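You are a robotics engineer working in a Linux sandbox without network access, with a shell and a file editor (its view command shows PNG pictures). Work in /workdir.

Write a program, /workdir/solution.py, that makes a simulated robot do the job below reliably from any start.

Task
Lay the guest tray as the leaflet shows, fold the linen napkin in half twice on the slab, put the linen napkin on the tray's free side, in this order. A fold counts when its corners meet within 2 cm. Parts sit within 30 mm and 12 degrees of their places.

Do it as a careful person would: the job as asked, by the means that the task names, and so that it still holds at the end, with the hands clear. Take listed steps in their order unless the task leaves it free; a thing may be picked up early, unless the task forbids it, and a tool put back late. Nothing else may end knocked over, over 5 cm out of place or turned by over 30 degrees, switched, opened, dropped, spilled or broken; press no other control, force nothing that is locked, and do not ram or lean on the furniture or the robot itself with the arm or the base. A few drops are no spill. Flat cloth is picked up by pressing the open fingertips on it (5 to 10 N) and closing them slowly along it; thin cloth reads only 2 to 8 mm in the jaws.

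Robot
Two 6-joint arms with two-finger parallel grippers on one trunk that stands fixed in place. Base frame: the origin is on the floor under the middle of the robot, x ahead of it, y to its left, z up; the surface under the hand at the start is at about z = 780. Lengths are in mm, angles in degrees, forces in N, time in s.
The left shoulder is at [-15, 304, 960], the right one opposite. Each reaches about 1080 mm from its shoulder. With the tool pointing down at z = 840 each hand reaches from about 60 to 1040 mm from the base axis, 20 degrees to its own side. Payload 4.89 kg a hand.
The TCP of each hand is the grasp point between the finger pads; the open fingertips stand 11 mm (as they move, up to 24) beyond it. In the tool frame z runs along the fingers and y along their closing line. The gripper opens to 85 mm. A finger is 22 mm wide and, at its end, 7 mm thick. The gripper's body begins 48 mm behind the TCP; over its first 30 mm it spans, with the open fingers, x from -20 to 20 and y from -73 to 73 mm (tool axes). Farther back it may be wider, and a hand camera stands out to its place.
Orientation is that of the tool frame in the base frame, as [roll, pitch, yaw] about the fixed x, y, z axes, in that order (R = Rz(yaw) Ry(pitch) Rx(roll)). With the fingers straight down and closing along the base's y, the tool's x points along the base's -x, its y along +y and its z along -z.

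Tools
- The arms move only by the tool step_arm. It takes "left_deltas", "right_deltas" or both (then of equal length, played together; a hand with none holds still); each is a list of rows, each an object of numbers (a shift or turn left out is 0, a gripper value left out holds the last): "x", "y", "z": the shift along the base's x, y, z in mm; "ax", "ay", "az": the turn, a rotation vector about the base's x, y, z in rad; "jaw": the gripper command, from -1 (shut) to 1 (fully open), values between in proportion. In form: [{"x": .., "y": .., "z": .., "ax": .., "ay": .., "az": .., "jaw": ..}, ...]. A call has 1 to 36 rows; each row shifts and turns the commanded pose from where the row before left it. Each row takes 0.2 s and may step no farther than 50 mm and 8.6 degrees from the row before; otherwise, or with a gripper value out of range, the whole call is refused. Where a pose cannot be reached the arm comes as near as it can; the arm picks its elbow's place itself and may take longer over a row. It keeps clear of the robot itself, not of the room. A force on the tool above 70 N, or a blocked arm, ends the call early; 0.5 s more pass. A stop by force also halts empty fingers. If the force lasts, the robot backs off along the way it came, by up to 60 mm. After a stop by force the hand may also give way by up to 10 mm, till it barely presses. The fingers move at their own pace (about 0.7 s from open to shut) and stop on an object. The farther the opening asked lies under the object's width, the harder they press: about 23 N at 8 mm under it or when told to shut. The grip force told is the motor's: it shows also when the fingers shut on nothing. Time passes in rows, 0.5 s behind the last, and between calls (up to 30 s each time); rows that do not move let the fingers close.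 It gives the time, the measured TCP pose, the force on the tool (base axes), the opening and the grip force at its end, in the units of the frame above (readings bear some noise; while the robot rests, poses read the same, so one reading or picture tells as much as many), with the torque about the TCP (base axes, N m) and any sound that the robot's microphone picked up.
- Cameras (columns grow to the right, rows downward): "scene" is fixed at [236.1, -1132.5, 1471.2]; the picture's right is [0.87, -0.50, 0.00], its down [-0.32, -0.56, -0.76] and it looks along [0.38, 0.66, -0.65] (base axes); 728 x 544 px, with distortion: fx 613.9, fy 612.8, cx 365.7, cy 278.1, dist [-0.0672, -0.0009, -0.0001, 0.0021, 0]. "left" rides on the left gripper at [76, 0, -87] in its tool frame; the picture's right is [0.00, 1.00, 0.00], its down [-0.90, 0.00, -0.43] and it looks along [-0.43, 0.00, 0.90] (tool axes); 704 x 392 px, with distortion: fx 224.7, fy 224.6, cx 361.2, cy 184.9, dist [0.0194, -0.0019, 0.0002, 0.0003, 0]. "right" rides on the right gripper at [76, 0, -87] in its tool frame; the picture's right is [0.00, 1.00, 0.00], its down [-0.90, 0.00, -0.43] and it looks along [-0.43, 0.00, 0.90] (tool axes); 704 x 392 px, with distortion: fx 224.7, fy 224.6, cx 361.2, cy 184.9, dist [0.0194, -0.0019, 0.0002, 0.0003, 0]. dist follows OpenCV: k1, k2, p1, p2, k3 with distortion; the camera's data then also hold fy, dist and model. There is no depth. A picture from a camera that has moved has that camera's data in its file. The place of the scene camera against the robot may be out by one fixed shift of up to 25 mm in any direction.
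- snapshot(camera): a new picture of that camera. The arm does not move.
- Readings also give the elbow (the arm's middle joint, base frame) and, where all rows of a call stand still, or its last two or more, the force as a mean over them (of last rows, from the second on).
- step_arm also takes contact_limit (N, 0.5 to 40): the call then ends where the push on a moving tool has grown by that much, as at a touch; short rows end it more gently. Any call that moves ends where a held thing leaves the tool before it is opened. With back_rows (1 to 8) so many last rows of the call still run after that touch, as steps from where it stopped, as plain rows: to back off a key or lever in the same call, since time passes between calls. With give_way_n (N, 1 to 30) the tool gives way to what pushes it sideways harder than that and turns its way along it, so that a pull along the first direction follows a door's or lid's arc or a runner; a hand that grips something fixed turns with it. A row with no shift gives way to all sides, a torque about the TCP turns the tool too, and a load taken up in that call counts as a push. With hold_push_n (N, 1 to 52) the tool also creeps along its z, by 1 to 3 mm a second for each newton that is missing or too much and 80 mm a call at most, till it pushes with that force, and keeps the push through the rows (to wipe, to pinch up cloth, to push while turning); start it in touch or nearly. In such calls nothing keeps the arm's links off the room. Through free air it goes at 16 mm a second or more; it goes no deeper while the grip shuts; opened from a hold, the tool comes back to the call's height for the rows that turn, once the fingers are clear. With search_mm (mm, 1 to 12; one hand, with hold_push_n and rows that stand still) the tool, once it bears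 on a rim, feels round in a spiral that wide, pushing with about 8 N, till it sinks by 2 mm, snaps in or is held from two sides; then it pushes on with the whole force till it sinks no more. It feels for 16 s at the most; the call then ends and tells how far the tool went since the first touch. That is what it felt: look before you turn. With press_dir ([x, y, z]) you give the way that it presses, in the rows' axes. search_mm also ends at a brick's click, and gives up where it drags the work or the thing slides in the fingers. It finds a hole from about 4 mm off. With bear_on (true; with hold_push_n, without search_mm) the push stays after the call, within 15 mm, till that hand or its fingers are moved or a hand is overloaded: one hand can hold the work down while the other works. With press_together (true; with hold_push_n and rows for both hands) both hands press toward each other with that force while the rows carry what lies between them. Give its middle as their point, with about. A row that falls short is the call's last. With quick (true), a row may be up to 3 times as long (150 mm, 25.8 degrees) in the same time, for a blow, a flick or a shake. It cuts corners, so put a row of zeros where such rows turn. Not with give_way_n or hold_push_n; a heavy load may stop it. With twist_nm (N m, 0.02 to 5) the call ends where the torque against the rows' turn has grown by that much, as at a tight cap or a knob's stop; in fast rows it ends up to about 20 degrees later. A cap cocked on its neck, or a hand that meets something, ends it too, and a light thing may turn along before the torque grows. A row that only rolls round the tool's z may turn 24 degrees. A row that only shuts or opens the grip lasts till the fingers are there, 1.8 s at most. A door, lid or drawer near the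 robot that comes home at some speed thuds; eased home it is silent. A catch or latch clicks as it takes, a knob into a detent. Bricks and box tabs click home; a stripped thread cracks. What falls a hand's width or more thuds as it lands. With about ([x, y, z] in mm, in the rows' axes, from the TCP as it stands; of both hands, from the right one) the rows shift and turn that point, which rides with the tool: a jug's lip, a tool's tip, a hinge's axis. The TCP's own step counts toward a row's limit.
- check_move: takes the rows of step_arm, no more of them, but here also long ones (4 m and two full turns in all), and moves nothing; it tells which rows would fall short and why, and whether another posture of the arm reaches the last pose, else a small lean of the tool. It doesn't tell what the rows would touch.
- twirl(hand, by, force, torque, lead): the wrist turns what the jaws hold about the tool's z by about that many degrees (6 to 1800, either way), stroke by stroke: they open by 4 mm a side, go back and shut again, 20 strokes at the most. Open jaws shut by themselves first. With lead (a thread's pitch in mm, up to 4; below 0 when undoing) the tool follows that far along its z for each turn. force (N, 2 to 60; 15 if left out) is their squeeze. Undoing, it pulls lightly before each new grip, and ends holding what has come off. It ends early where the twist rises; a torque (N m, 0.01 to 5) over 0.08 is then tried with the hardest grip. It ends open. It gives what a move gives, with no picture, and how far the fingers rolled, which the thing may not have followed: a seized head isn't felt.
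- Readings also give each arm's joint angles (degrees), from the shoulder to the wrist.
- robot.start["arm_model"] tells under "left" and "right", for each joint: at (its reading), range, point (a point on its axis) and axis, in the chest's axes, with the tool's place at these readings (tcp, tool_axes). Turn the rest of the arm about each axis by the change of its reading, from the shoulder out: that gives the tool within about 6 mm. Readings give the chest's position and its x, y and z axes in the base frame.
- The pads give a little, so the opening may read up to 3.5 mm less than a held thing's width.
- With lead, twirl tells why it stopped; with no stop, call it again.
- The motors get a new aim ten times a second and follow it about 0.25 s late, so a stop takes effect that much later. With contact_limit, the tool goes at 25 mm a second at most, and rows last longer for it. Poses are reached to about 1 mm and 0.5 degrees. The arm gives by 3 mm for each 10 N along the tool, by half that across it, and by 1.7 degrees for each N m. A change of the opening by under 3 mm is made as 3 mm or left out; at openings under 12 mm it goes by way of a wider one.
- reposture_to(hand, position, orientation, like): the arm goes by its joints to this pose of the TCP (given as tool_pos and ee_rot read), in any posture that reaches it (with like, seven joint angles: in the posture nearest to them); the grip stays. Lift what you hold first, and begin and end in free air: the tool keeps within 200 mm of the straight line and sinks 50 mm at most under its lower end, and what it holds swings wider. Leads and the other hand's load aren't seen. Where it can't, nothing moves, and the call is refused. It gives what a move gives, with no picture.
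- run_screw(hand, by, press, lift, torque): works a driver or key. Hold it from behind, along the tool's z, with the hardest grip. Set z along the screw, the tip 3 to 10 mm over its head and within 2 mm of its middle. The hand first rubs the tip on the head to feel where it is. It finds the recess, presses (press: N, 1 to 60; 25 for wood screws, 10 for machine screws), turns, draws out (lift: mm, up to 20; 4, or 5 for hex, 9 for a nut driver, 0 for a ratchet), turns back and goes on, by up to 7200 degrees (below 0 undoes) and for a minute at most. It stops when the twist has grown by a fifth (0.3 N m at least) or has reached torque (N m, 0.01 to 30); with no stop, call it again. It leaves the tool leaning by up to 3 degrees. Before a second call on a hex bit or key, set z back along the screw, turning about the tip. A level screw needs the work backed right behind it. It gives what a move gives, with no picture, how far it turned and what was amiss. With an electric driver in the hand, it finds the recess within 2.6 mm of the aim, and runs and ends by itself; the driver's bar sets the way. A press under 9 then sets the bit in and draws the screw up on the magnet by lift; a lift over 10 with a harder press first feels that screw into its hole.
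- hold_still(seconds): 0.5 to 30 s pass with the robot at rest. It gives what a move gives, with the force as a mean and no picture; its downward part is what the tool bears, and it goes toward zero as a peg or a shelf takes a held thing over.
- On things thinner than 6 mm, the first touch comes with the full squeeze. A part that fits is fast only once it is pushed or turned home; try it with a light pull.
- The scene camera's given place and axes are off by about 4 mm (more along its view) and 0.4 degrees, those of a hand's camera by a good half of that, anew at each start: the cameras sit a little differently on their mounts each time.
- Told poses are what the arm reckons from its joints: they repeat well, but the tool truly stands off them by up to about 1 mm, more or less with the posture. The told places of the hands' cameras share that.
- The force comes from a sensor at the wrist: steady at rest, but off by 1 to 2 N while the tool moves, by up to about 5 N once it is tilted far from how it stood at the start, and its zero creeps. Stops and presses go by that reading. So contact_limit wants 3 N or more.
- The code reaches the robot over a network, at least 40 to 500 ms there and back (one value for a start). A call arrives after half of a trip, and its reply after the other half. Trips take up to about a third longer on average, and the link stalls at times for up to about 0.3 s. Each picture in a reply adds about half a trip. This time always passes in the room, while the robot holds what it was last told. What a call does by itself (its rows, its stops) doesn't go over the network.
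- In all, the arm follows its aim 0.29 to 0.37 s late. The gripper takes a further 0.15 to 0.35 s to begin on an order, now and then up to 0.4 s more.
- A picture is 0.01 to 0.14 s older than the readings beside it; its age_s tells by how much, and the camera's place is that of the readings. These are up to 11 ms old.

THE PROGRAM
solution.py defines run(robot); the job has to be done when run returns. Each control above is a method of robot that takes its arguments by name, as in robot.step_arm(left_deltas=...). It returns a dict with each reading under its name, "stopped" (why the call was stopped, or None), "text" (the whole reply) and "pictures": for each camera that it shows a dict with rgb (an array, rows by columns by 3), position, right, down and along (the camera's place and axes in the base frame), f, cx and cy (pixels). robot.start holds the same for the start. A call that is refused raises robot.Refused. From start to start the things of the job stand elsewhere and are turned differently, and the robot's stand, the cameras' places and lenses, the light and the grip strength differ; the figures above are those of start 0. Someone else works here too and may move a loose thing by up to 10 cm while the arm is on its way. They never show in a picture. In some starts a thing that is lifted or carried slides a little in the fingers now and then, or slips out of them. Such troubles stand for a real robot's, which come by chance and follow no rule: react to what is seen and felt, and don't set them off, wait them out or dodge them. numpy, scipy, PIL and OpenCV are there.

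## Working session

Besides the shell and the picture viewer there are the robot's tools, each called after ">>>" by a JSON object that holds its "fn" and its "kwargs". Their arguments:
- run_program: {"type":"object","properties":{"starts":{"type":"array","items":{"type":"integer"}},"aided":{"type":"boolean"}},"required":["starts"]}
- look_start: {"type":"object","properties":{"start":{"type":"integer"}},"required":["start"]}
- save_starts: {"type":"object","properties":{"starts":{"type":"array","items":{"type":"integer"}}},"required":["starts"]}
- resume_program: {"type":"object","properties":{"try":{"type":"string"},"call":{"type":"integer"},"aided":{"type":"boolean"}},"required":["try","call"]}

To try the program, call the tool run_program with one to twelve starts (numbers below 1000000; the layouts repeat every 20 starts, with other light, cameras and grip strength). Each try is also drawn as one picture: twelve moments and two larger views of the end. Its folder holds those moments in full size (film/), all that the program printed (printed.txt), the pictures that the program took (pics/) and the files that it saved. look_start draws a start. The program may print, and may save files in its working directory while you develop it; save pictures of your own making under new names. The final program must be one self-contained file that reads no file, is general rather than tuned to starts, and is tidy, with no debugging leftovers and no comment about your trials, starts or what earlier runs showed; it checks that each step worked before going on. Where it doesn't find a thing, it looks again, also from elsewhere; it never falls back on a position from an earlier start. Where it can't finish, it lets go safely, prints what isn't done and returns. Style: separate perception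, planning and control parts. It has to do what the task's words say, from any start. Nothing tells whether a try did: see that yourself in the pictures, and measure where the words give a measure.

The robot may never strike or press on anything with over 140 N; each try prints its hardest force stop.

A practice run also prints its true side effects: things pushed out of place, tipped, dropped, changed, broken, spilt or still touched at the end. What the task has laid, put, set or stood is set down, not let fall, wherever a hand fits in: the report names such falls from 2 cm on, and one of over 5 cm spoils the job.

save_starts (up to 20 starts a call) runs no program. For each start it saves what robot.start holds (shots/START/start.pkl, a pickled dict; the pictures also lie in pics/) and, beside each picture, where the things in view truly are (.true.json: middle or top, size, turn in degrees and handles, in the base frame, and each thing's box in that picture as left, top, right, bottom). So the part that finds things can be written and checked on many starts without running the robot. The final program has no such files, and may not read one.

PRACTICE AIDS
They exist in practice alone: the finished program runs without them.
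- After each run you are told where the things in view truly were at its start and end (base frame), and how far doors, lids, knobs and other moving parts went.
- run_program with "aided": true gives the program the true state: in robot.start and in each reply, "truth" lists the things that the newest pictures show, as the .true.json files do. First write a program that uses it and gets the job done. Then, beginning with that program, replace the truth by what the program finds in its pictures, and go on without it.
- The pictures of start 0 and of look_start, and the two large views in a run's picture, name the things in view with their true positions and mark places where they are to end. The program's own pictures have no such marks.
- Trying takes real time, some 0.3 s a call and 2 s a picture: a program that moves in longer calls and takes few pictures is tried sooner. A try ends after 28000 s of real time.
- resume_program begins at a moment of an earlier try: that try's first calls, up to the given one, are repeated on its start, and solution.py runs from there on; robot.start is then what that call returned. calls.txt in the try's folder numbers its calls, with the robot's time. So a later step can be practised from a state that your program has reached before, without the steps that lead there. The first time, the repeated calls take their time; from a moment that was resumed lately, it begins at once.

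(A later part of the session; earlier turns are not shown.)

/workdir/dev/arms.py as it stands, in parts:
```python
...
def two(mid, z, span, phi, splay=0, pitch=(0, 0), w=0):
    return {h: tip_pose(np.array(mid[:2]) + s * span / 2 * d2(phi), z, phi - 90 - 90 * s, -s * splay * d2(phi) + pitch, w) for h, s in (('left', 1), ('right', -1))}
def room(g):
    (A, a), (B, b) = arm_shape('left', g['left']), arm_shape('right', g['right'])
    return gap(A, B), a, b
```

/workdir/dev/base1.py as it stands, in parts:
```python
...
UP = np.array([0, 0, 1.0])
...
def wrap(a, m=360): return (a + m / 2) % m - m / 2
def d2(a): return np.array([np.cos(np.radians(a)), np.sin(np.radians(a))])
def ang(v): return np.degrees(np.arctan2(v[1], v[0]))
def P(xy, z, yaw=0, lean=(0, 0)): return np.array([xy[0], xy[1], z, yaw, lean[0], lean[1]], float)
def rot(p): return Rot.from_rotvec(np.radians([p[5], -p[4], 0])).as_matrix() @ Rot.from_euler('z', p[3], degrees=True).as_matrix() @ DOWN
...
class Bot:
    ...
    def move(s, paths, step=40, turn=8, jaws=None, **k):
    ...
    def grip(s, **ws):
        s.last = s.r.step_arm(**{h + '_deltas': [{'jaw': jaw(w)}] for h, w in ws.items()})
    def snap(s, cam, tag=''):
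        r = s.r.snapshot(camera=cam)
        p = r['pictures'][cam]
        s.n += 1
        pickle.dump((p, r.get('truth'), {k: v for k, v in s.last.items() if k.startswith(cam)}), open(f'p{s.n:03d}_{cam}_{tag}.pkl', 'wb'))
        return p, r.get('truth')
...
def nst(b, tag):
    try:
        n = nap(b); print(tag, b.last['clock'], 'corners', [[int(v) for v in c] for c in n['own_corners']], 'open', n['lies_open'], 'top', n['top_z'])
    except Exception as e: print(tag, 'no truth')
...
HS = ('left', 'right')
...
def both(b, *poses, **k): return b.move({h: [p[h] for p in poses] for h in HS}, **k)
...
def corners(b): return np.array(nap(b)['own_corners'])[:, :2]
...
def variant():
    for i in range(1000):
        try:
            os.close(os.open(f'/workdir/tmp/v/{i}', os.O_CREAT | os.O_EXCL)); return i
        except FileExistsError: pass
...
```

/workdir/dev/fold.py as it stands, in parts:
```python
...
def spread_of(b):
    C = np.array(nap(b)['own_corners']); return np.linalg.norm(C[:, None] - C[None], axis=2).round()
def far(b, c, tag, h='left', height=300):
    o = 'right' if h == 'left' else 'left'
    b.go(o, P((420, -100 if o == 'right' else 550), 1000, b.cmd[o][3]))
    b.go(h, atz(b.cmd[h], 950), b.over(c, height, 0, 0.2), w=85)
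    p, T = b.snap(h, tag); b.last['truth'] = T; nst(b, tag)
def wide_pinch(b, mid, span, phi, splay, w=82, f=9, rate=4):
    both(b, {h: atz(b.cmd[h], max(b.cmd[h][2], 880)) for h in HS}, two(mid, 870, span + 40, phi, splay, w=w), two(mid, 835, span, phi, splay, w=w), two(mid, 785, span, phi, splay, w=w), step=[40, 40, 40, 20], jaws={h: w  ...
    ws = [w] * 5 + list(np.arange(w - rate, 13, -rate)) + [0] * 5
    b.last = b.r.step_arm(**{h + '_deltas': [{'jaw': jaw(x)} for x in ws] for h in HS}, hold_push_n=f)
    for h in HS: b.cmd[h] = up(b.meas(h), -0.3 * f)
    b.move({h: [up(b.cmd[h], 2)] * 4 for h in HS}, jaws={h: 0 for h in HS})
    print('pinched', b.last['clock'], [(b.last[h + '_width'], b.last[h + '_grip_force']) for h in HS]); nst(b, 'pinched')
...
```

```bash
cd /workdir; cat dev/base1.py; cat dev/arms.py
```

```text
import time, pickle
import numpy as np, cv2
from scipy.spatial.transform import Rotation as Rot

DOWN = np.diag([-1.0, 1.0, -1.0])
UP = np.array([0, 0, 1.0])
CAM = np.array([76., 0, -87])
def ext(w): return np.sqrt(57.5**2 - (w / 2 - 5.5)**2) - 33
def jaw(w): return float(np.clip(w / 42.5 - 1, -1, 1))
def wrap(a, m=360): return (a + m / 2) % m - m / 2
def d2(a): return np.array([np.cos(np.radians(a)), np.sin(np.radians(a))])
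def ang(v): return np.degrees(np.arctan2(v[1], v[0]))
def P(xy, z, yaw=0, lean=(0, 0)): return np.array([xy[0], xy[1], z, yaw, lean[0], lean[1]], float)
def rot(p): return Rot.from_rotvec(np.radians([p[5], -p[4], 0])).as_matrix() @ Rot.from_euler('z', p[3], degrees=True).as_matrix() @ DOWN
def up(p, dz): return p + np.array([0, 0, dz, 0, 0, 0.])
def atz(p, z): return np.r_[p[:2], z, p[3:]]
def thing(T, name): return [t for t in T if t['name'] == name]

class Bot:
    def __init__(s, robot):
        s.r = robot; s.last = robot.start; s.n = 0; s.cmd = {}
        for h in ('left', 'right'): s.cmd[h] = s.meas(h)
    def meas(s, h):
        R = Rot.from_euler('xyz', s.last[h + '_ee_rot'], degrees=True).as_matrix()
        z = R[:, 2]; t = np.degrees(np.arccos(np.clip(-z[2], -1, 1)))
        lean = t * z[:2] / max(np.linalg.norm(z[:2]), 1e-9)
        Y = rot(P((0, 0), 0, 0, lean)).T @ R
        yaw = -ang(Y[:2, 0])
        j = s.last[h + '_joint angles']
        guess = (j[0] - j[6]) * (1 if h == 'right' else -1)
        return np.r_[s.last[h + '_tool_pos'], guess + wrap(yaw - guess), lean]
    def F(s, h): return np.array(s.last.get(h + '_mean force', s.last[h + '_ft_force']))
    def move(s, paths, step=40, turn=8, jaws=None, **k):
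        hands = list(paths); cur = {h: s.cmd[h] for h in hands}; rows = {h: [] for h in hands}
        steps = np.broadcast_to(step, len(paths[hands[0]]))
        for i, st in enumerate(steps):
            n = 1
            for h in hands:
                d = paths[h][i] - cur[h]
                n = max(n, np.linalg.norm(d[:3]) / st, np.linalg.norm(d[3:]) / turn)
            n = int(np.ceil(n - 1e-6))
            for h in hands:
                a, b = cur[h], paths[h][i]
                for j in range(n):
                    p, q = a + (b - a) * j / n, a + (b - a) * (j + 1) / n
                    rows[h].append(dict(zip(('x', 'y', 'z', 'ax', 'ay', 'az'), map(float, np.r_[q[:3] - p[:3], Rot.from_matrix(rot(q) @ rot(p).T).as_rotvec()]))))
                cur[h] = b
        for h, w in (jaws or {}).items(): rows[h][0]['jaw'] = jaw(w)
        for i in range(0, len(rows[hands[0]]), 36):
            s.last = s.r.step_arm(**{h + '_deltas': rows[h][i:i + 36] for h in hands}, **k)
            if s.last['stopped']:
                if 'as was asked' not in s.last['stopped']: print('STOPPED', s.last['stopped'])
                for h in hands: s.cmd[h] = s.meas(h)
                return False
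        for h in hands:
            s.cmd[h] = cur[h]
            e = s.meas(h) - cur[h]
            if np.linalg.norm(e[:3]) > 6 or np.linalg.norm(e[3:]) > 4:
                print('SHORT', h, e.round(1), [l[-90:] for l in s.last['text'].split('\n') if 'reach' in l])
                s.cmd[h] = s.meas(h)
        return True
    def go(s, h, *pts, w=None, **k): return s.move({h: pts}, jaws=None if w is None else {h: w}, **k)
    def grip(s, **ws):
        s.last = s.r.step_arm(**{h + '_deltas': [{'jaw': jaw(w)}] for h, w in ws.items()})
    def snap(s, cam, tag=''):
        r = s.r.snapshot(camera=cam)
        p = r['pictures'][cam]
        s.n += 1
        pickle.dump((p, r.get('truth'), {k: v for k, v in s.last.items() if k.startswith(cam)}), open(f'p{s.n:03d}_{cam}_{tag}.pkl', 'wb'))
        return p, r.get('truth')
    def st(s, h, tag):
        print(tag, s.last['clock'], s.meas(h).round(1), 'F', s.F(h), 'w', s.last[h + '_width'], s.last[h + '_grip_force'])
    def over(s, xy, height, yaw=0, ahead=0.15):
        return P(np.array(xy[:2]) + d2(yaw) * (76 - ahead * height), 780 + height - 87, yaw)
np.set_printoptions(suppress=True, linewidth=200)
def nap(b): return thing(b.last['truth'], 'linen napkin')[0]
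def nst(b, tag):
    try:
        n = nap(b); print(tag, b.last['clock'], 'corners', [[int(v) for v in c] for c in n['own_corners']], 'open', n['lies_open'], 'top', n['top_z'])
    except Exception as e: print(tag, 'no truth')
def pinch(b, grips, w=30, f=7):
    hs = list(grips)
    b.move({h: [atz(b.cmd[h], max(b.cmd[h][2], 880)), atz(grips[h], 880), atz(grips[h], 780 + ext(w) + 6)] for h in hs}, jaws={h: w for h in hs}, step=[40, 40, 20])
    for h in hs:
        ws = [w] * 4 + list(np.arange(w - 5, 10, -5)) + [0] * 3
        b.last = b.r.step_arm(**{h + '_deltas': [{'jaw': jaw(x)} for x in ws]}, hold_push_n=f)
        b.cmd[h] = b.meas(h)
        b.st(h, 'pinched')
HS = ('left', 'right')
def pair(mid, z, span, rel, turn=0, lean=(0, 0)):
    return {h: P(np.array(mid[:2]) + s * span / 2 * d2(90 + turn), z, rel[h] + turn, lean) for h, s in (('left', 1), ('right', -1))}
def both(b, *poses, **k): return b.move({h: [p[h] for p in poses] for h in HS}, **k)
def spread(b, pts, dirs, centre, w=40, inset=15, shake=False):
    g = {h: np.array(pts[h][:2], float) + d2(dirs[h]) * inset for h in HS}
    turn = wrap(ang(g['left'] - g['right']) - 90); span = np.linalg.norm(g['left'] - g['right']); mid = (g['left'] + g['right']) / 2
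    rel = {h: wrap(dirs[h] + 90 - turn / 2, 180) - turn / 2 for h in HS}
    side = np.sign((d2(dirs['left']) + d2(dirs['right'])) @ d2(turn))
    print('spread turn', turn, 'span', span, rel, 'side', side)
    pinch(b, pair(mid, 0, span, rel, turn), w)
    span = min(span, 200)
    top = np.array(centre) + [side * 110, 0]
    both(b, pair(mid, 900, span, rel, turn), *[pair(mid + (top - mid) * t, 900 + 180 * min(1, 2 * t), span, rel, turn * (1 - t)) for t in np.linspace(.2, 1, 5)], step=30)
    nst(b, 'lifted'); f0 = {h: b.F(h) for h in HS}
    both(b, pair(top, 1080, 360, rel), step=1.5, contact_limit=3.5)
    span = b.meas('left')[1] - b.meas('right')[1]
    print('stretched', span, [(b.F(h) - f0[h]).round(1) for h in HS], [b.last[h + '_width'] for h in HS]); nst(b, 'str')
    span -= 8
    both(b, pair(top, 1080, span, rel), pair(top, 1045, span, rel), pair(top - [side * 235, 0], 815, span, rel), pair(top - [side * 255, 0], 808, span, rel), step=25)
    nst(b, 'laid')
    b.grip(left=w, right=w)
    b.move({h: [atz(b.cmd[h], 900)] for h in HS}); nst(b, 'free')
def view(b, centre, tag='view'):
    b.move({'right': [atz(b.cmd['right'], 950), P((380, -250), 1000)], 'left': [atz(b.cmd['left'], 950), b.over(centre, 420, 0, 0.2)]}, jaws={'left': 85})
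    p, T = b.snap('left', tag); b.last['truth'] = T; nst(b, tag)
def arc(p0, p1, lean=30, n=10, rise=0.85):
    d = p1[:2] - p0[:2]; r = np.linalg.norm(d) / 2; u = d / (2 * r); out = []
    for t in np.linspace(0, np.pi, n + 1)[1:]:
        s = (1 - np.cos(t)) / 2
        p = p0 + (p1 - p0) * s
        p[2] += rise * r * np.sin(t); p[4:] = -u * lean * s
        p[:2] += u * 24 * np.sin(np.radians(lean * s)); p[2] -= 24 * (1 - np.cos(np.radians(lean * s)))
        out.append(p)
    return out
def corners(b): return np.array(nap(b)['own_corners'])[:, :2]
def pinch2(b, grips, w=40, f=7):
    hs = list(grips)
    b.move({h: [atz(b.cmd[h], max(b.cmd[h][2], 880)), atz(grips[h], 880), atz(grips[h], 780 + ext(w) + 5)] for h in hs}, jaws={h: w for h in hs}, step=[40, 40, 20])
    ws = [w] * 2 + list(np.arange(w - 7, 11, -7)) + [0] * 2
    b.last = b.r.step_arm(**{h + '_deltas': [{'jaw': jaw(x)} for x in ws] for h in hs}, hold_push_n=f)
    print([l for l in b.last['text'].split('\n') if not l.startswith(('left', 'right', 'chest'))], [b.last[h + '_width'] for h in hs])
    for h in hs: b.cmd[h] = b.meas(h)
    b.grip(**{h: 0 for h in hs})
    for h in hs: b.st(h, 'pinched')
def drape(p, u, high, reach, lean=40, end=10):
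    """poses from pinch p: up, then forward along u and down"""
    out = []
    for s, z, l in ((-0.0, high, 0), (30, high - 2, 0.1), (reach * 0.5, high * 0.6, 0.5), (reach * 0.85, end + 15, 0.9), (reach, end, 1)):
        q = p.copy(); a = np.radians(lean * l)
        q[4:] = -u * lean * l; q[:2] += u * (s + 24 * np.sin(a)); q[2] = 781 + z + 24 * np.cos(a)
        out.append(q)
    return out
def touch(b, h, p, z0=786, f=3):
    b.go(h, atz(b.cmd[h], max(b.cmd[h][2], 850)), atz(p, 850), atz(p, z0 + 24), w=0)
    b.go(h, atz(p, 798), step=1.0, contact_limit=f)
    b.st(h, 'touch')
import os
def variant():
    for i in range(1000):
        try:
            os.close(os.open(f'/workdir/tmp/v/{i}', os.O_CREAT | os.O_EXCL)); return i
        except FileExistsError: pass
def push(b, h, f, rows, **k):
    b.last = b.r.step_arm(**{h + '_deltas': rows}, hold_push_n=f, **k); b.cmd[h] = b.meas(h)
def iron(b, h, c, a, inside=45, w=70, f=5):
    p = P(np.array(c) - d2(a) * inside, 808, wrap(a + 90, 180))
    b.go(h, atz(b.cmd[h], max(b.cmd[h][2], 850)), atz(p, 850), p, w=0)
    push(b, h, f, [{}] * 4 + [{'jaw': jaw(x)} for x in np.arange(14, w + 1, 7)] + [{}] * 5)
    b.st(h, 'ironed'); nst(b, 'ironed')
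    b.go(h, atz(b.cmd[h], 850)); nst(b, 'after')
def held(b, hs):
    C = np.array(nap(b)['own_corners'])
    for h in hs:
        p = b.meas(h); q = (C - p[:3]) @ rot(p)
        print('   held', h, b.last[h + '_width'], [(i, v.round().tolist()) for i, v in enumerate(q) if np.linalg.norm(v) < 60])
def pinch3(b, grips, w=40, f=7):
    hs = list(grips)
    b.move({h: [atz(b.cmd[h], max(b.cmd[h][2], 860)), atz(grips[h], 860), atz(grips[h], 780 + ext(w) + 4)] for h in hs}, jaws={h: w for h in hs}, step=[40, 40, 20])
    ws = [w] * 5 + list(np.arange(w - 6, 11, -6)) + [0] * 5
    b.last = b.r.step_arm(**{h + '_deltas': [{'jaw': jaw(x)} for x in ws] for h in hs}, hold_push_n=f)
    for h in hs: b.cmd[h] = b.meas(h)
    b.move({h: [up(b.cmd[h], 1)] * 4 for h in hs}, jaws={h: 0 for h in hs})
    print('pinched', [(b.last[h + '_width'], b.last[h + '_grip_force']) for h in hs])
def iron2(b, spots, inside=45, w=70, f=5):
    g = {h: P(np.array(c) - d2(a) * inside, 808, b.cmd[h][3] + wrap(a + 90 - b.cmd[h][3], 180)) for h, (c, a) in spots.items()}
    b.move({h: [atz(b.cmd[h], max(b.cmd[h][2], 850)), atz(p, 850), p] for h, p in g.items()}, jaws={h: 0 for h in g})
    b.last = b.r.step_arm(**{h + '_deltas': [{}] * 4 + [{'jaw': jaw(x)} for x in np.arange(14, w + 1, 7)] + [{}] * 4 for h in g}, hold_push_n=f)
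    for h in g: b.cmd[h] = b.meas(h)
    b.move({h: [atz(b.cmd[h], 850)] for h in g}); nst(b, 'ironed')
def arc2(p0, p1, n=10, rise=0.8):
    r = np.linalg.norm(p1[:2] - p0[:2]) / 2; out = []
    for t in np.linspace(0, np.pi, n + 1)[1:]:
        p = p0 + (p1 - p0) * (1 - np.cos(t)) / 2; p[2] += rise * r * np.sin(t); out.append(p)
    return out
def close(b, c, tag, h='left', height=230):
    o = 'right' if h == 'left' else 'left'
    b.move({o: [atz(b.cmd[o], 950), P((400, -250 if o == 'right' else 550), 1000)], h: [atz(b.cmd[h], 950), b.over(c, height, 0, 0.2)]}, jaws={h: 85})
    p, T = b.snap(h, tag); b.last['truth'] = T; nst(b, tag)
GRIPPER_BALLS = np.array([(0, 0, 8, 17), (0, 22, -22, 22), (0, -22, -22, 22), (0, 45, -50, 22), (0, -45, -50, 22), (0, 48, -80, 24), (0, -48, -80, 24),
    (0, 0, -75, 30), (0, 0, -115, 40), (50, 0, -100, 22), (80, 0, -97, 28), (-38, 0, -100, 24), (0, 0, -160, 44), (0, 0, -200, 44), (0, 0, -245, 50)], float)
def arm_shape(h, p):
    """balls (x, y, z, r) that cover the arm, and the margin to the limits of its reach"""
    side = 1 if h == 'left' else -1
    R = rot(p); base = np.array([60, 420 * side, 960.]); p5 = p[:3] - 242 * R[:, 2]
    rho = np.linalg.norm(p5[:2] - base[:2])
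    heading = ang(p5 - base) + side * np.degrees(np.arcsin(min(1, 134 / max(rho, 1))))
    f = np.r_[d2(heading), 0]; n = np.r_[d2(heading + 90), 0]
    w = np.cross(R[:, 2], n); w /= np.linalg.norm(w)
    p4 = p5 - 100 * w
    a, z = (p4 - base) @ f, p4[2] - 960; D = np.hypot(a, z)
    rise = np.arctan2(z, a) + np.arccos(np.clip((425**2 + D**2 - 392**2) / (2 * 425 * D), -1, 1))
    elbow = base + 425 * (np.cos(rise) * f + np.sin(rise) * UP); out = side * n
    links = [(base - 138 * out, elbow - 138 * out, 58), (elbow - 7 * out, p4 + 127 * out, 48), (p4 + 127 * out, p4, 46), (p4, p5, 46)]
    balls = [np.c_[np.linspace(s, e, 2 + int(np.linalg.norm(e - s) / 45)), np.full(2 + int(np.linalg.norm(e - s) / 45), r)] for s, e, r in links]
    balls.append(np.c_[p[:3] + GRIPPER_BALLS[:, :3] @ R.T, GRIPPER_BALLS[:, 3]])
    return np.vstack(balls), min(805 - D, D - 250, 3 * (170 - abs(heading - p[3])))
def gap(A, B): return (np.linalg.norm(A[:, None, :3] - B[None, :, :3], axis=2) - A[:, 3, None] - B[None, :, 3]).min()
def tip_pose(xy, z, yaw, lean=(0, 0), w=0):
    p = P(xy, z, yaw, lean); p[:3] -= rot(p)[:, 2] * (24 if w < 12 else ext(w)); return p
def two(mid, z, span, phi, splay=0, pitch=(0, 0), w=0):
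    return {h: tip_pose(np.array(mid[:2]) + s * span / 2 * d2(phi), z, phi - 90 - 90 * s, -s * splay * d2(phi) + pitch, w) for h, s in (('left', 1), ('right', -1))}
def room(g):
    (A, a), (B, b) = arm_shape('left', g['left']), arm_shape('right', g['right'])
    return gap(A, B), a, b
```

```bash
cd /workdir; cat dev/fold.py; cat dev/c2.py; cat dev/e3.py; cat dev/geo.py dev/mont.py dev/ortho.py
```

```text
def lift_fold(b, mid, span, phi, end, phi1, side, splay=0, w=40, f=7, pitch=25, hands=HS, high=150, press=0, hang=115, custom=None):
    """end: where the crease is to lie; side: +1 travel along d2(phi1 - 90)"""
    def at(xy, z, ph, pit=(0, 0), w=0):
        g = two(xy, z, span, ph, splay, np.array(pit), w)
        if custom: g = {h: tip_pose(np.array(xy[:2]) + o * d2(ph), z, ph + dy, -sp * d2(ph) + np.array(pit), w) for h, (o, dy, sp) in custom.items()}
        return {h: g[h] for h in hands}
    g = at(mid, 780, phi, w=w)
    pinch3(b, g, w, f)
    d = side * d2(phi1 - 90); s0 = np.array(end) - d * 150
    path = [at(mid, 781 + high, phi)] + [at(np.array(mid) + (s0 - 25 * d - mid) * t, 781 + high, phi + (phi1 - phi) * t) for t in (.33, .67, 1)]
    b.move({h: [p[h] for p in path] for h in hands}, step=25); nst(b, 'hang')
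    print('w', [b.last[h + '_width'] for h in hands])
    path = [at(s0 + d * s, 781 + z * hang / 115, phi1, -d * pitch * l) for s, z, l in ((0, 117, 0), (50, 103, .1), (100, 68, .5), (135, 28, .9), (150, 5 + 7 * pitch / 40, 1))]
    if len(hands) == 2: print('room', np.min([room(p) for p in path], 0).round())
    b.move({h: [p[h] for p in path] for h in hands}, step=20); nst(b, 'laid')
    keep = {h: b.cmd[h].copy() for h in hands}
    b.grip(**{h: 30 for h in hands}); nst(b, 'open')
    path = [at(np.array(end), 815, phi1, -d * pitch), at(np.array(end), 860, phi1)]
    b.move({h: [p[h] for p in path] for h in hands}); nst(b, 'free')
    return keep
def spread_of(b):
    C = np.array(nap(b)['own_corners']); return np.linalg.norm(C[:, None] - C[None], axis=2).round()
def far(b, c, tag, h='left', height=300):
    o = 'right' if h == 'left' else 'left'
    b.go(o, P((420, -100 if o == 'right' else 550), 1000, b.cmd[o][3]))
    b.go(h, atz(b.cmd[h], 950), b.over(c, height, 0, 0.2), w=85)
    p, T = b.snap(h, tag); b.last['truth'] = T; nst(b, tag)
def wide_pinch(b, mid, span, phi, splay, w=82, f=9, rate=4):
    both(b, {h: atz(b.cmd[h], max(b.cmd[h][2], 880)) for h in HS}, two(mid, 870, span + 40, phi, splay, w=w), two(mid, 835, span, phi, splay, w=w), two(mid, 785, span, phi, splay, w=w), step=[40, 40, 40, 20], jaws={h: w for h in HS})
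    ws = [w] * 5 + list(np.arange(w - rate, 13, -rate)) + [0] * 5
    b.last = b.r.step_arm(**{h + '_deltas': [{'jaw': jaw(x)} for x in ws] for h in HS}, hold_push_n=f)
    for h in HS: b.cmd[h] = up(b.meas(h), -0.3 * f)
    b.move({h: [up(b.cmd[h], 2)] * 4 for h in HS}, jaws={h: 0 for h in HS})
    print('pinched', b.last['clock'], [(b.last[h + '_width'], b.last[h + '_grip_force']) for h in HS]); nst(b, 'pinched')
def hang_lay(b, mid, span, phi, splay, end, phi1, side, pitch, hang=100, z0=781, high=150, low=5):
    d = side * d2(phi1 - 90); s0 = np.array(end) - d * 1.28 * hang
    path = [two(mid, 781 + high, span, phi, splay)] + [two(np.array(mid) + (s0 - 15 * d - mid) * t, 781 + high, span, phi + (phi1 - phi) * t, splay) for t in (.33, .67, 1)]
    r = np.min([room(p) for p in path], 0)
    both(b, *path, step=25); nst(b, 'hang')
    path = [two(s0 + d * s * hang, z0 + z * hang + (low + 7 * pitch / 40) * (l == 1), span, phi1, splay, -d * pitch * l) for s, z, l in ((0, 1.02, 0), (.43, .9, .1), (.87, .59, .5), (1.17, .25, .9), (1.28, 0, 1))]
    print('room', r.round(), np.min([room(p) for p in path], 0).round(), [b.last[h + '_width'] for h in HS])
    both(b, *path, step=20); nst(b, 'laid')
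    b.grip(left=26, right=26); nst(b, 'open')
    both(b, two(np.array(end) + d * 30 * np.tan(np.radians(pitch)), z0 + 45, span, phi1, splay, -d * pitch), two(np.array(end) + d * 30 * np.tan(np.radians(pitch)), 900, span + 40, phi1, splay)); nst(b, 'free')
def one_pinch(b, h, xy, yaw, w, f=9, rate=4):
    p = tip_pose(xy, 785, yaw, w=w)
    b.go(h, atz(b.cmd[h], max(b.cmd[h][2], 880)), atz(p, 880), p, step=[40, 40, 20], w=w)
    ws = [w] * 5 + list(np.arange(w - rate, 13, -rate)) + [0] * 5
    b.last = b.r.step_arm(**{h + '_deltas': [{'jaw': jaw(x)} for x in ws]}, hold_push_n=f)
    b.cmd[h] = up(b.meas(h), -0.3 * f)
    b.go(h, *[up(b.cmd[h], 3)] * 4, w=0)
    print('pinched', b.last['clock'], b.last[h + '_width'], b.last[h + '_grip_force']); nst(b, 'pinched')
def cone_lay(b, h, xy, yaw, crest, end, turn, d, tilt, hang=160, z0=781, pitch=15):
    """crest: direction from the pinch along the new crease"""
    s0 = np.array(end) - d * 1.4 * hang; c1 = d2(crest + turn)
    b.go(h, tip_pose(xy, 840, yaw, -d2(crest) * tilt * .3), tip_pose(xy + d2(crest) * 50, 920, yaw, -d2(crest) * tilt * .8), tip_pose(xy + d2(crest) * 60, 781 + hang + 45, yaw, -d2(crest) * tilt),
         tip_pose(s0 - 15 * d, 781 + hang + 45, yaw + turn, -c1 * tilt), step=25)
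    nst(b, 'hang'); print(b.cmd[h].round(), b.last[h + '_width'])
    path = []
    for s, z, l in ((0, 1.02, 0), (.45, .92, .1), (.9, .62, .5), (1.25, .25, .9), (1.4, 0.06, 1)):
        path.append(tip_pose(s0 + d * s * hang, z0 + z * hang, yaw + turn + tilt * l * np.sign(np.cross(np.r_[c1, 0], np.r_[-d, 0])[2]), -c1 * tilt * (1 - l) - d * pitch * l))
    print('reach', min(arm_shape(h, p)[1] for p in path))
    b.go(h, *path, step=20); nst(b, 'laid')
    b.grip(**{h: 26}); b.go(h, up(b.cmd[h], 40), atz(b.cmd[h], 900)); nst(b, 'free')
def run(robot):
    b = Bot(robot); v = variant(); print('variant', v)
    b.last['truth'] = b.snap('left', 'flat')[1]
    ctr = np.array([520, 190.]); side = 1
    C = corners(b); e = d2(100); L = C[np.argsort(C @ e)]; A, B = L[:2].mean(0), L[2:].mean(0)
    phi = ang(B - A) - 90; sp = (A + B) / 2 + d2(phi) * 122
    one_pinch(b, 'left', sp, phi, (50, 82)[v])
    cone_lay(b, 'left', sp, phi, phi + 180, (560, 60), -phi, np.array([0, -1.]), (45, 35)[v])
    far(b, (560, 150), 'fold2'); print(spread_of(b))
def cur(b, name, near):
    return min(thing(b.last['truth'], name), key=lambda t: np.linalg.norm(np.array(t['centre'][:2]) - near[:2]))
def show(b, name, near):
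    t = cur(b, name, near)
    print('      ', name, t['centre'], t['yaw'], t['tilt'], t['foot_top_z'])
def carry(b, h, t, plan, w0, w1, lift, back=0):
    name = t['name']; hi = 895
    while True:
        p0, p1 = plan(t)
        bk0 = np.r_[-rot(p0)[:, 2] * back, 0, 0, 0]; bk1 = np.r_[-rot(p1)[:, 2] * back, 0, 0, 0]
        b.go(h, atz(b.cmd[h], max(hi + 20, b.cmd[h][2])), atz(p0 + bk0, hi + 20), atz(p0 + bk0, hi), w=w0)
        b.snap(h, 'pre_' + name.replace(' ', '_'))
        t2 = cur(b, name, np.array(t['centre']))
        if np.linalg.norm(np.subtract(t2['centre'], t['centre'])) < 3: break
        print('MOVED', t2); t = t2
    b.go(h, up(p0 + bk0, 0 if back else 10), p0, step=[25, 8])
    b.st(h, 'at'); show(b, name, p0)
    b.grip(**{h: 0})
    b.st(h, 'shut'); show(b, name, p0)
    b.go(h, up(p0, lift), step=20)
    b.st(h, 'lift'); show(b, name, p0)
    b.go(h, up(p1, lift), up(p1, 8), step=30)
    b.go(h, up(p1, -8), step=2, contact_limit=4)
    b.st(h, 'down'); show(b, name, p1)
    b.grip(**{h: w1})
    b.go(h, b.cmd[h] + bk1, atz(p1 + bk1, hi), step=25)
    b.st(h, 'away'); show(b, name, p1)
    return cur(b, name, p1)
def run(robot):
    b = Bot(robot)
    T = robot.start['truth']
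    tr = thing(T, 'guest tray')[0]
    ty = wrap(tr['yaw'] + 90, 180)
    def at(u, v): return np.array(tr['centre'][:2]) + d2(ty - 90) * u + d2(ty) * v
    PL, PR = P((400, 450), 1050), P((400, -550), 1050)
    b.move({'left': [PL], 'right': [b.over((600, -600), 450, -90, 0.2)]})
    b.snap('right', 'survey')
    for y in (-300, 0):
        b.go('right', b.over((600, y), 450, -90, 0.2)); b.snap('right', 'survey')
    b.go('right', b.over(tr['centre'], 400)); b.snap('right', 'tray')
    T = b.last['truth']
    cups = sorted(thing(T, 'teacup'), key=lambda t: -t['centre'][1])
    for c, u in zip(cups, (-97, 31)):
        def plan(c):
            c0 = np.array(c['centre'][:2]) - 13.5 * d2(c['yaw'])
            turn = wrap(ty + 90 - c['yaw']); y1 = ty + (90 if turn > 0 else -90); side = ty + 180
            return P(c0 + 45 * d2(side - turn), 845, y1 - turn, -7 * d2(side - turn)), P(at(u, 85) + 45 * d2(side), 848, y1, -7 * d2(side))
        carry(b, 'right', c, plan, 26, 20, 75)
    def plan(c):
        turn = wrap(ty - 90 - c['yaw'])
        return P(c['centre'], 828, ty + 40 - turn), P(at(126, 89), 831, ty + 40)
    carry(b, 'right', thing(T, 'creamer')[0], plan, 70, 64, 40)
    b.go('right', atz(b.cmd['right'], 950), PR)
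    def plan(c):
        p = P((0, 75), 799, 0, (0, -50)); R = rot(p)
        p[:3] += R[:, 2] * (13 - 24) - R[:, 1] * 5
        return p + np.r_[c['centre'][:2], 0, 0, 0, 0], p + np.r_[at(88, -53), 8, 0, 0, 0]
    s = carry(b, 'left', thing(T, 'tea saucer')[0], plan, 22, 22, 50, back=22)
    b.go('left', atz(b.cmd['left'], 950), PL)
    b.go('right', b.over(s['centre'], 220)); b.snap('right', 'saucer')
    for name, z in (('wrapped tea cake', 6), ('wrapped rice cake', 28)):
        def plan(c):
            turn = wrap(ty - 90 - c['yaw'])
            return P(c['centre'], 808, ty - turn), P(s['centre'], 808 + z, ty)
        carry(b, 'right', thing(T, name)[0], plan, 56, 52, 70)
    b.go('right', b.over(tr['centre'], 350)); b.snap('right', 'tray')
    print('last call done')
import numpy as np, cv2
def project(p, X):
    X=np.asarray(X,float)-p['position']
    z=X@p['along']; x=X@p['right']/z; y=X@p['down']/z
    k1,k2,p1,p2,k3=p['dist']; r2=x*x+y*y; k=1+r2*(k1+r2*(k2+r2*k3))
    xd=x*k+2*p1*x*y+p2*(r2+2*x*x); yd=y*k+p1*(r2+2*y*y)+2*p2*x*y
    return np.stack([p['f']*xd+p['cx'],p['fy']*yd+p['cy']],-1)
def plane(p,o,u,v,w,h,s):
    a,b=np.meshgrid(np.arange(w)*s,np.arange(h)*s)
    uv=project(p,np.array(o)+a[...,None]*np.array(u)+b[...,None]*np.array(v)).astype(np.float32)
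    return cv2.remap(p['rgb'],uv[...,0],uv[...,1],cv2.INTER_CUBIC)
import pickle,glob,cv2,numpy as np,sys
# usage: mont.py rundir cols scale [indices]
fs=sorted(glob.glob(sys.argv[1]+'/p[0-9]*.pkl')); cols=int(sys.argv[2]); sc=float(sys.argv[3])
if len(sys.argv)>4: fs=[f for f in fs if int(f.split('/p')[-1][:3]) in eval(sys.argv[4])]
ims=[]
for f in fs:
    im=pickle.load(open(f,'rb'))[0]['rgb'][:,:,::-1]
    if im.shape[0]!=392: im=np.pad(cv2.resize(im,(525,392)),((0,0),(0,179),(0,0)))
    im=np.ascontiguousarray(cv2.resize((255*(im/255.)**0.8).astype(np.uint8),None,fx=sc,fy=sc,interpolation=cv2.INTER_AREA))
    cv2.putText(im,f.split('/')[-1][:-4],(4,14),0,0.45,(0,255,255)); ims.append(im)
while len(ims)%cols: ims.append(ims[0]*0)
cv2.imwrite('tmp/a.png',np.vstack([np.hstack(ims[i:i+cols]) for i in range(0,len(ims),cols)]))
import pickle,glob,cv2,numpy as np,sys
sys.path.insert(0,'dev')
from geo import *
# usage: ortho.py cols px_mm files... : top views round the napkin (x up, y left), truth corners marked
cols=int(sys.argv[1]); s=float(sys.argv[2]); ims=[]
for f in sys.argv[3:]:
    p,T=pickle.load(open(f,'rb'))[:2]
    n=[t for t in (T or []) if t['name']=='linen napkin']
    if n: c=np.array(n[0]['centre'][:2])
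    else:
        d=p['along']-0.25*p['down']; c=(p['position']+d*(782-p['position'][2])/d[2])[:2]
    H=200; N=int(2*H/s)
    im=np.ascontiguousarray(plane(p,[c[0]+H,c[1]+H,782],[0,-1,0],[-1,0,0],N,N,s)[:,:,::-1])
    if n:
        for i,k in enumerate(n[0]['own_corners']):
            q=(int((c[1]+H-k[1])/s),int((c[0]+H-k[0])/s)); cv2.circle(im,q,3,(0,0,255),1); cv2.putText(im,f'{i}:{int(k[2]-780)}',(q[0]+4,q[1]),0,0.35,(255,0,255))
    cv2.putText(im,f.split('_start')[-1][:-4],(3,12),0,0.4,(0,255,255)); ims.append(im)
while len(ims)%cols: ims.append(ims[0]*0)
cv2.imwrite('tmp/a.png',np.vstack([np.hstack(ims[i:i+cols]) for i in range(0,len(ims),cols)]))
```

View /workdir/start0/pics/000_scene.png

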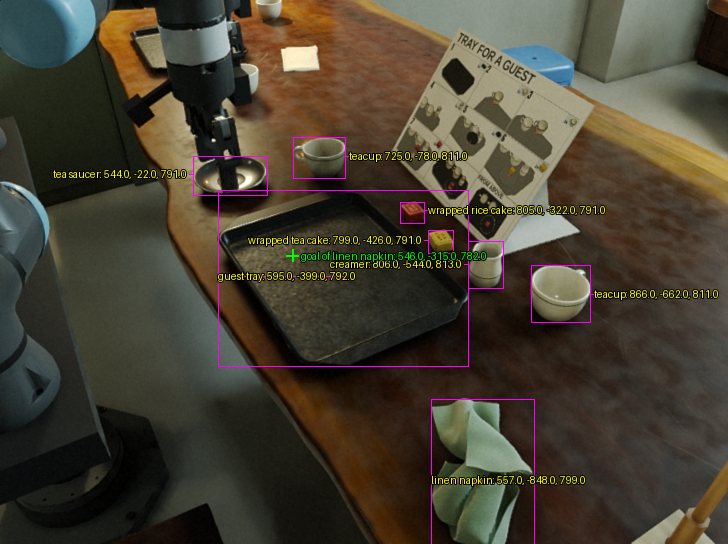

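```bash
cd /workdir; cat shots/0/pics/*scene*.true.json | python3 -c "
import json,sys
d=json.load(sys.stdin)
for t in (d if isinstance(d,list) else d.get('things',d)): print(json.dumps(t)[:600])
"; ls runs/035_start3 runs/035_start3/film; tail -c 1500 runs/035_start3/printed.txt
```

```text
{"name": "guest tray", "centre": [595.0, -399.0, 792.0], "size": [432.0, 303.0, 23.0], "yaw": -89.0, "tilt": 0, "foot_top_z": [780.0, 803.0], "handles": [[593.0, -195.0, 801.0], [598.0, -603.0, 801.0]], "box": [218, 190, 468, 366]}
{"name": "teacup", "centre": [866.0, -662.0, 811.0], "size": [117.0, 90.0, 63.0], "yaw": 13.0, "tilt": 0, "foot_top_z": [780.0, 843.0], "handles": [[919.0, -650.0, 819.0]], "box": [531, 265, 590, 322]}
{"name": "teacup", "centre": [725.0, -78.0, 811.0], "size": [117.0, 90.0, 63.0], "yaw": 131.0, "tilt": 0, "foot_top_z": [780.0, 843.0], "handles": [[690.0, -38.0, 819.0]], "box": [293, 137, 345, 178]}
{"name": "creamer", "centre": [806.0, -544.0, 813.0], "size": [54.0, 54.0, 66.0], "yaw": -88.0, "tilt": 0, "foot_top_z": [780.0, 846.0], "box": [468, 241, 503, 288]}
{"name": "tea saucer", "centre": [544.0, -22.0, 791.0], "size": [152.0, 148.0, 23.0], "yaw": -5.0, "tilt": 0, "foot_top_z": [780.0, 803.0], "box": [193, 156, 267, 195]}
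{"name": "wrapped tea cake", "centre": [799.0, -426.0, 791.0], "size": [40.0, 34.0, 22.0], "yaw": -103.0, "tilt": 0, "foot_top_z": [780.0, 802.0], "box": [428, 230, 453, 253]}
{"name": "wrapped rice cake", "centre": [805.0, -322.0, 791.0], "size": [40.0, 34.0, 22.0], "yaw": -96.0, "tilt": 0, "foot_top_z": [780.0, 802.0], "box": [400, 202, 424, 223]}
{"name": "linen napkin", "centre": [557.0, -848.0, 799.0], "corners": [[647.0, -775.0, 797.0], [575.0, -723.0, 781.0], [485.0, -901.0, 798.0], [517.0, -943.0, 785.0]], "top_z": 837.0, "own_corners": [[562.0, -821.0, 781.0], [519.0, -916.0, 781.0], [532.0, -849.0, 837.0], [575.0, -723.0, 781.0]], "lies_open": 0.25, "box": [431, 399, 534, 560]}
{"name": "slab", "top": [920.0, -300.0, 780.0], "size": [3240.0, 1000.0], "yaw": -90.0}
{"name": "tray's free side", "top": [546.0, -315.0, 782.0], "size": [190.0, 200.0], "yaw": -89.0}
runs/035_start3:
calls.txt
film
film.png
p001_left_flat.pkl
p002_left_fold2.pkl
pics
printed.txt
solution.py

runs/035_start3/film:
00_346s.png
01_346s.png
02_346s.png
03_364s.png
04_364s.png
05_364s.png
06_364s.png
07_364s.png
08_364s.png
09_375s.png
10_375s.png
11_375s.png
variant 1
pinched 360.5 10.6 26.7
pinched 360.5 corners [[498, 64, 784], [464, 302, 794], [460, 306, 781], [501, 63, 784]] open 0.42 top 809.0
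hang 364.3 corners [[516, 294, 824], [528, 333, 838], [528, 307, 828], [523, 299, 823]] open 0.11 top 1009.0
[ 546.  299. 1006.    0.   35.   -0.] 10.6
reach 53.08234982830686
laid 368.9 corners [[509, 210, 782], [534, 211, 797], [535, 218, 783], [519, 214, 795]] open 0.24 top 817.0
free 371.8 corners [[509, 210, 782], [532, 208, 798], [534, 218, 784], [519, 214, 795]] open 0.26 top 801.0
fold2 375.1 corners [[509, 210, 782], [532, 208, 798], [534, 218, 784], [519, 214, 795]] open 0.26 top 801.0
[[ 0. 28. 26. 17.]
 [28.  0. 17. 15.]
 [26. 17.  0. 19.]
 [17. 15. 19.  0.]]
```

```bash
cd /workdir; cat dev/c1.py
cat >> dev/fold.py <<'E'
def pose_from(tip, z, x, ref):
    z = z / np.linalg.norm(z); R = np.c_[x, np.cross(z, x), z]
    lean = np.degrees(np.arccos(np.clip(-z[2], -1, 1))) * z[:2] / max(np.linalg.norm(z[:2]), 1e-9)
    Y = rot(P((0, 0), 0, 0, lean)).T @ R
    return np.r_[tip - 24 * z, ref + wrap(-ang(Y[:2, 0]) - ref), lean]
def pair3(right_tip, e, z0, span, splay, phi):
    c, s = np.cos(np.radians(splay)), np.sin(np.radians(splay))
    return {'left': pose_from(right_tip + span * e, z0 * c - e * s, e * c + z0 * s, phi - 180), 'right': pose_from(right_tip, z0 * c + e * s, -e * c + z0 * s, phi)}
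def d3(a): return np.r_[d2(a), 0]
def tilt_paths(K, span, phi, splay, tau, side, depth=92, pitch=25, drag=28, z0=781):
    """left hand at the spine; K: where the corners come together"""
    T = d3(phi); d = side * d3(phi - 90); K = np.r_[K[:2], z0]; t = np.radians(tau)
    lift = []
    for u in (0.06, .2, .4, .6, .8, 1):
        a = t * min(1, 1.5 * u); e = np.cos(a) * T + np.sin(a) * UP; g = np.sin(a) * T - np.cos(a) * UP
        lift.append(pair3(K + 15 * e - depth * u * g + UP * 25 * u, e, g, span, splay, phi))
    lay = []
    for th, s in ((0, -.3), (0, 0), (25, 0), (50, .15), (68, .5), (80, .8), (90, 1)):
        U = np.sin(np.radians(th)) * d + np.cos(np.radians(th)) * UP
        e = np.cos(t) * T + np.sin(t) * U; g = np.sin(t) * T - np.cos(t) * U
        low = -UP + e * e[2]; low /= np.linalg.norm(low)
        z = low + (g - low) * (pitch / 80); z /= np.linalg.norm(z)
        lay.append(pair3(K + d * drag * s + 15 * e - depth * g + UP * (25 if s < 0 else 2 + (3 + 7 * pitch / 40) * th / 90), e, z, span, splay, phi))
    return lift, lay
def retreat(b, hs, dist=45):
    b.move({h: [np.r_[b.cmd[h][:3] - rot(b.cmd[h])[:, 2] * dist, b.cmd[h][3:]], np.r_[b.cmd[h][:3] - rot(b.cmd[h])[:, 2] * dist * 2.2, b.cmd[h][3:]]] for h in hs})
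E
cat > tmp/t.py <<'E'
exec(open('dev/base1.py').read()+open('dev/arms.py').read()+open('dev/fold.py').read())
for phi in (45,60,90):
  for side in (1,-1):
    for tau in (30,45):
        lift,lay=tilt_paths(np.array([500,150.]),100,phi,11,tau,side)
        print(phi,side,tau,np.min([room(p) for p in lift],0).round(),np.min([room(p) for p in lay],0).round(),lay[-1]['left'].round(),lay[-1]['right'].round())
E
python3 tmp/t.py
```

```text
def run(robot):
    b = Bot(robot)
    b.last['truth'] = b.snap('left', 'flat')[1]
    def stroke(h, c, a, dz):
        touch(b, h, P(np.array(c) - d2(a) * 55, 0, wrap(a + 90, 180)))
        p = up(b.cmd[h], dz)
        b.go(h, p, p + np.r_[d2(a) * 70, 0, 0, 0, 0], step=8); b.st(h, 'stroked'); nst(b, 'stroked')
        b.go(h, atz(b.cmd[h], 850)); nst(b, 'after')
    touch(b, 'left', P((587, 290), 0, -90), f=5)
    stroke('right', (718, 68), -40, 0)
    b.go('left', atz(b.cmd['left'], 850))
    touch(b, 'right', P((587, 100), 0, 90), f=5)
    stroke('left', (718, 330), 40, 3)
    stroke('left', (458, 330), 140, 1)
    view(b, (587, 200), 'fold0')
    b.go('left', P((700, 400), 880, -90, (0, -45)), P((700, 345), 835, -90, (0, -45))); b.snap('left', 'side')
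    b.go('left', P((700, 400), 900, -90, (0, -45)), P((600, 350), 900, -90))
    nst(b, 'later')
45 1 30 [ 25. 114. 177.] [ 25.  93. 174.] [ 662.   63.  812. -163.  -17.   20.] [556.  35. 812.  13.   5.  26.]
45 1 45 [ 25. 115. 122.] [ 25.  62. 124.] [ 639.   28.  812. -178.  -11.   24.] [530.  28. 812.  -2.  11.  24.]
45 -1 30 [ 25. 114. 177.] [  25. -103.  174.] [ 413.  312.  812. -107.   20.  -17.] [385. 206. 812.  77.  26.   5.]
45 -1 45 [ 25. 115. 122.] [  25. -144.  121.] [378. 289. 812. -92.  24. -11.] [378. 180. 812.  92.  24.  11.]
60 1 30 [ 25. 151. 175.] [ 25.  97. 172.] [ 679.  108.  812. -148.  -22.   15.] [584.  53. 812.  28.  -2.  27.]
60 1 45 [ 25. 153. 117.] [ 25.  92. 116.] [ 666.   69.  812. -163.  -17.   20.] [561.  40. 812.  13.   5.  26.]
60 -1 30 [ 25. 151. 175.] [  25. -147.  172.] [374. 284. 812. -92.  24. -11.] [374. 174. 812.  92.  24.  11.]
60 -1 45 [ 25. 153. 117.] [  25. -147.  119.] [347. 253. 812. -77.  26.  -5.] [375. 148. 812. 107.  20.  17.]
90 1 30 [ 25.  99. 221.] [ 25. 138. 150.] [ 676.  203.  812. -118.  -27.    2.] [621. 108. 812.  58. -15.  22.]
90 1 45 [ 25. 102. 173.] [ 25. 113. 167.] [ 685.  163.  812. -133.  -25.    9.] [607.  85. 812.  43.  -9.  25.]
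90 -1 30 [ 25.  99. 221.] [ 25. -99. 152.] [324. 203. 812. -62.  27.   2.] [379. 108. 812. 122.  15.  22.]
90 -1 45 [ 25. 102. 173.] [ 25. -39. 141.] [315. 163. 812. -47.  25.   9.] [393.  85. 812. 137.   9.  25.]
```

```bash
cd /workdir; cat > dev/c2.py <<'E'
def run(robot):
    b = Bot(robot); v = variant(); print('variant', v)
    b.last['truth'] = b.snap('left', 'flat')[1]
    C = corners(b); e = d2(100); L = C[np.argsort(C @ e)]; A, B = L[:2].mean(0), L[2:].mean(0)
    phi = ang(B - A) - 90; mid = (A + B) / 2 + d2(phi) * 66
    w, tau = ((82, 45), (60, 45), (82, 30))[v]
    wide_pinch(b, mid, 100, phi, 11, w=w)
    K = np.array([480, 150.]); m1 = K + d2(75) * 65
    both(b, *[two(mid + (m1 - mid) * t, 786, 100, phi + (75 - phi) * t, 11) for t in (0, .25, .5, .75, 1)], step=20); nst(b, 'turned')
    lift, lay = tilt_paths(K, 100, 75, 11, tau, 1, depth=130 - w / 2 + 3)
    both(b, *lift, lay[0], step=20); nst(b, 'hang')
    both(b, *lay[1:], step=20); nst(b, 'laid')
    b.grip(left=26, right=26); retreat(b, HS); nst(b, 'free')
    far(b, (570, 150), 'fold2'); print(spread_of(b))
E
cat dev/base1.py dev/arms.py dev/fold.py dev/c2.py > solution.py; rm -f tmp/v/*
```

```text
(no output)
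```

>>> {"fn": "resume_program", "kwargs": {"try": "023_start3", "call": 135, "aided": true}}

```text
start 3: the program ran to its end; ended at 392 s after 12 calls; force stops 0; side effects: none; picture: runs/036_start3/film.png
truly, at the start (base frame, mm): guest tray middle [500.0, -210.0, 792.0], turned -90.0 degrees; teacup middle [754.0, -524.0, 811.0], turned -20.0 degrees; teacup middle [637.0, 139.0, 811.0], turned -175.0 degrees; creamer middle [724.0, -338.0, 813.0], turned -72.0 degrees; tea saucer middle [464.0, 150.0, 791.0], turned -92.0 degrees; wrapped tea cake middle [693.0, -261.0, 791.0], turned -104.0 degrees; wrapped rice cake middle [705.0, -176.0, 791.0], turned -112.0 degrees; linen napkin middle [424.0, -621.0, 797.0], its own corners [[438.0, -617.0, 781.0], [397.0, -699.0, 781.0], [471.0, -711.0, 781.0], [480.0, -490.0, 781.0]], 34% lying open; slab top [820.0, -100.0, 780.0], turned -90.0 degrees; tray's free side top [452.0, -125.0, 782.0], turned -90.0 degrees; leaflet middle [881.0, -160.0, 913.0], turned -88.0 degrees; tower post middle [580.0, -840.0, 894.0], turned -90.0 degrees
truly, at the end (base frame, mm): guest tray middle [500.0, -210.0, 792.0], turned -90.0 degrees; teacup middle [581.0, -229.0, 814.0], turned 91.0 degrees; teacup middle [581.0, -101.0, 814.0], turned 90.0 degrees; creamer middle [593.0, -341.0, 816.0], turned -91.0 degrees; tea saucer middle [447.0, -299.0, 794.0], turned -93.0 degrees; wrapped tea cake middle [447.0, -299.0, 800.0], turned -90.0 degrees; wrapped rice cake middle [446.0, -298.0, 822.0], turned -90.0 degrees; linen napkin middle [592.0, 119.0, 789.0], its own corners [[521.0, 121.0, 782.0], [508.0, 145.0, 798.0], [503.0, 146.0, 781.0], [523.0, 166.0, 786.0]], 25% lying open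; slab top [820.0, -100.0, 780.0], turned -90.0 degrees; tray's free side top [452.0, -125.0, 782.0], turned -90.0 degrees; leaflet middle [881.0, -160.0, 913.0], turned -88.0 degrees
variant 0
pinched 369.5 [(4.0, 28.8), (7.3, 12.5)]
pinched 369.5 corners [[478, 87, 781], [445, 271, 795], [439, 274, 781], [493, 75, 781]] open 0.36 top 813.0
turned 372.9 corners [[576, 135, 781], [392, 173, 795], [388, 169, 781], [592, 147, 781]] open 0.37 top 813.0
hang 376.5 corners [[489, 143, 804], [445, 159, 807], [470, 151, 797], [482, 182, 801]] open 0.1 top 970.0
laid 380.8 corners [[522, 120, 782], [507, 145, 797], [503, 146, 781], [523, 166, 785]] open 0.21 top 815.0
free 384.2 corners [[521, 121, 782], [508, 145, 798], [503, 146, 781], [523, 166, 786]] open 0.25 top 812.0
fold2 391.2 corners [[521, 121, 782], [508, 145, 798], [503, 146, 781], [523, 166, 786]] open 0.25 top 812.0
[[ 0. 32. 31. 45.]
 [32.  0. 18. 28.]
 [31. 18.  0. 29.]
 [45. 28. 29.  0.]]
```

>>> {"fn": "resume_program", "kwargs": {"try": "023_start3", "call": 135, "aided": true}}

```text
start 3: the program ran to its end; ended at 390 s after 12 calls; force stops 0; side effects: none; picture: runs/037_start3/film.png
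truly, at the start (base frame, mm): guest tray middle [500.0, -210.0, 792.0], turned -90.0 degrees; teacup middle [754.0, -524.0, 811.0], turned -20.0 degrees; teacup middle [637.0, 139.0, 811.0], turned -175.0 degrees; creamer middle [724.0, -338.0, 813.0], turned -72.0 degrees; tea saucer middle [464.0, 150.0, 791.0], turned -92.0 degrees; wrapped tea cake middle [693.0, -261.0, 791.0], turned -104.0 degrees; wrapped rice cake middle [705.0, -176.0, 791.0], turned -112.0 degrees; linen napkin middle [424.0, -621.0, 797.0], its own corners [[438.0, -617.0, 781.0], [397.0, -699.0, 781.0], [471.0, -711.0, 781.0], [480.0, -490.0, 781.0]], 34% lying open; slab top [820.0, -100.0, 780.0], turned -90.0 degrees; tray's free side top [452.0, -125.0, 782.0], turned -90.0 degrees; leaflet middle [881.0, -160.0, 913.0], turned -88.0 degrees; tower post middle [580.0, -840.0, 894.0], turned -90.0 degrees
truly, at the end (base frame, mm): guest tray middle [500.0, -210.0, 792.0], turned -90.0 degrees; teacup middle [581.0, -229.0, 814.0], turned 91.0 degrees; teacup middle [581.0, -101.0, 814.0], turned 90.0 degrees; creamer middle [593.0, -341.0, 816.0], turned -91.0 degrees; tea saucer middle [447.0, -299.0, 794.0], turned -93.0 degrees; wrapped tea cake middle [447.0, -299.0, 800.0], turned -90.0 degrees; wrapped rice cake middle [446.0, -298.0, 822.0], turned -90.0 degrees; linen napkin middle [594.0, 114.0, 787.0], its own corners [[520.0, 116.0, 782.0], [509.0, 147.0, 796.0], [504.0, 153.0, 781.0], [521.0, 140.0, 783.0]], 24% lying open; slab top [820.0, -100.0, 780.0], turned -90.0 degrees; tray's free side top [452.0, -125.0, 782.0], turned -90.0 degrees; leaflet middle [881.0, -160.0, 913.0], turned -88.0 degrees
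variant 1
pinched 368.3 [(2.6, 28.9), (5.9, 4.5)]
pinched 368.3 corners [[479, 72, 786], [448, 286, 796], [441, 291, 781], [489, 65, 781]] open 0.42 top 808.0
turned 371.7 corners [[582, 125, 785], [381, 184, 794], [367, 193, 781], [593, 131, 781]] open 0.41 top 809.0
hang 375.4 corners [[494, 140, 801], [441, 150, 805], [473, 154, 793], [489, 159, 801]] open 0.1 top 982.0
laid 379.6 corners [[520, 120, 782], [511, 146, 796], [506, 155, 781], [522, 142, 783]] open 0.22 top 810.0
free 382.7 corners [[520, 116, 782], [509, 147, 796], [504, 153, 781], [521, 140, 783]] open 0.24 top 815.0
fold2 389.8 corners [[520, 116, 782], [509, 147, 796], [504, 153, 781], [521, 140, 783]] open 0.24 top 815.0
[[ 0. 36. 40. 24.]
 [36.  0. 17. 19.]
 [40. 17.  0. 21.]
 [24. 19. 21.  0.]]
```

```bash
cd /workdir; python3 dev/ortho.py 2 0.8 runs/036*/p002* runs/037*/p002*
```

```text
(no output)
```

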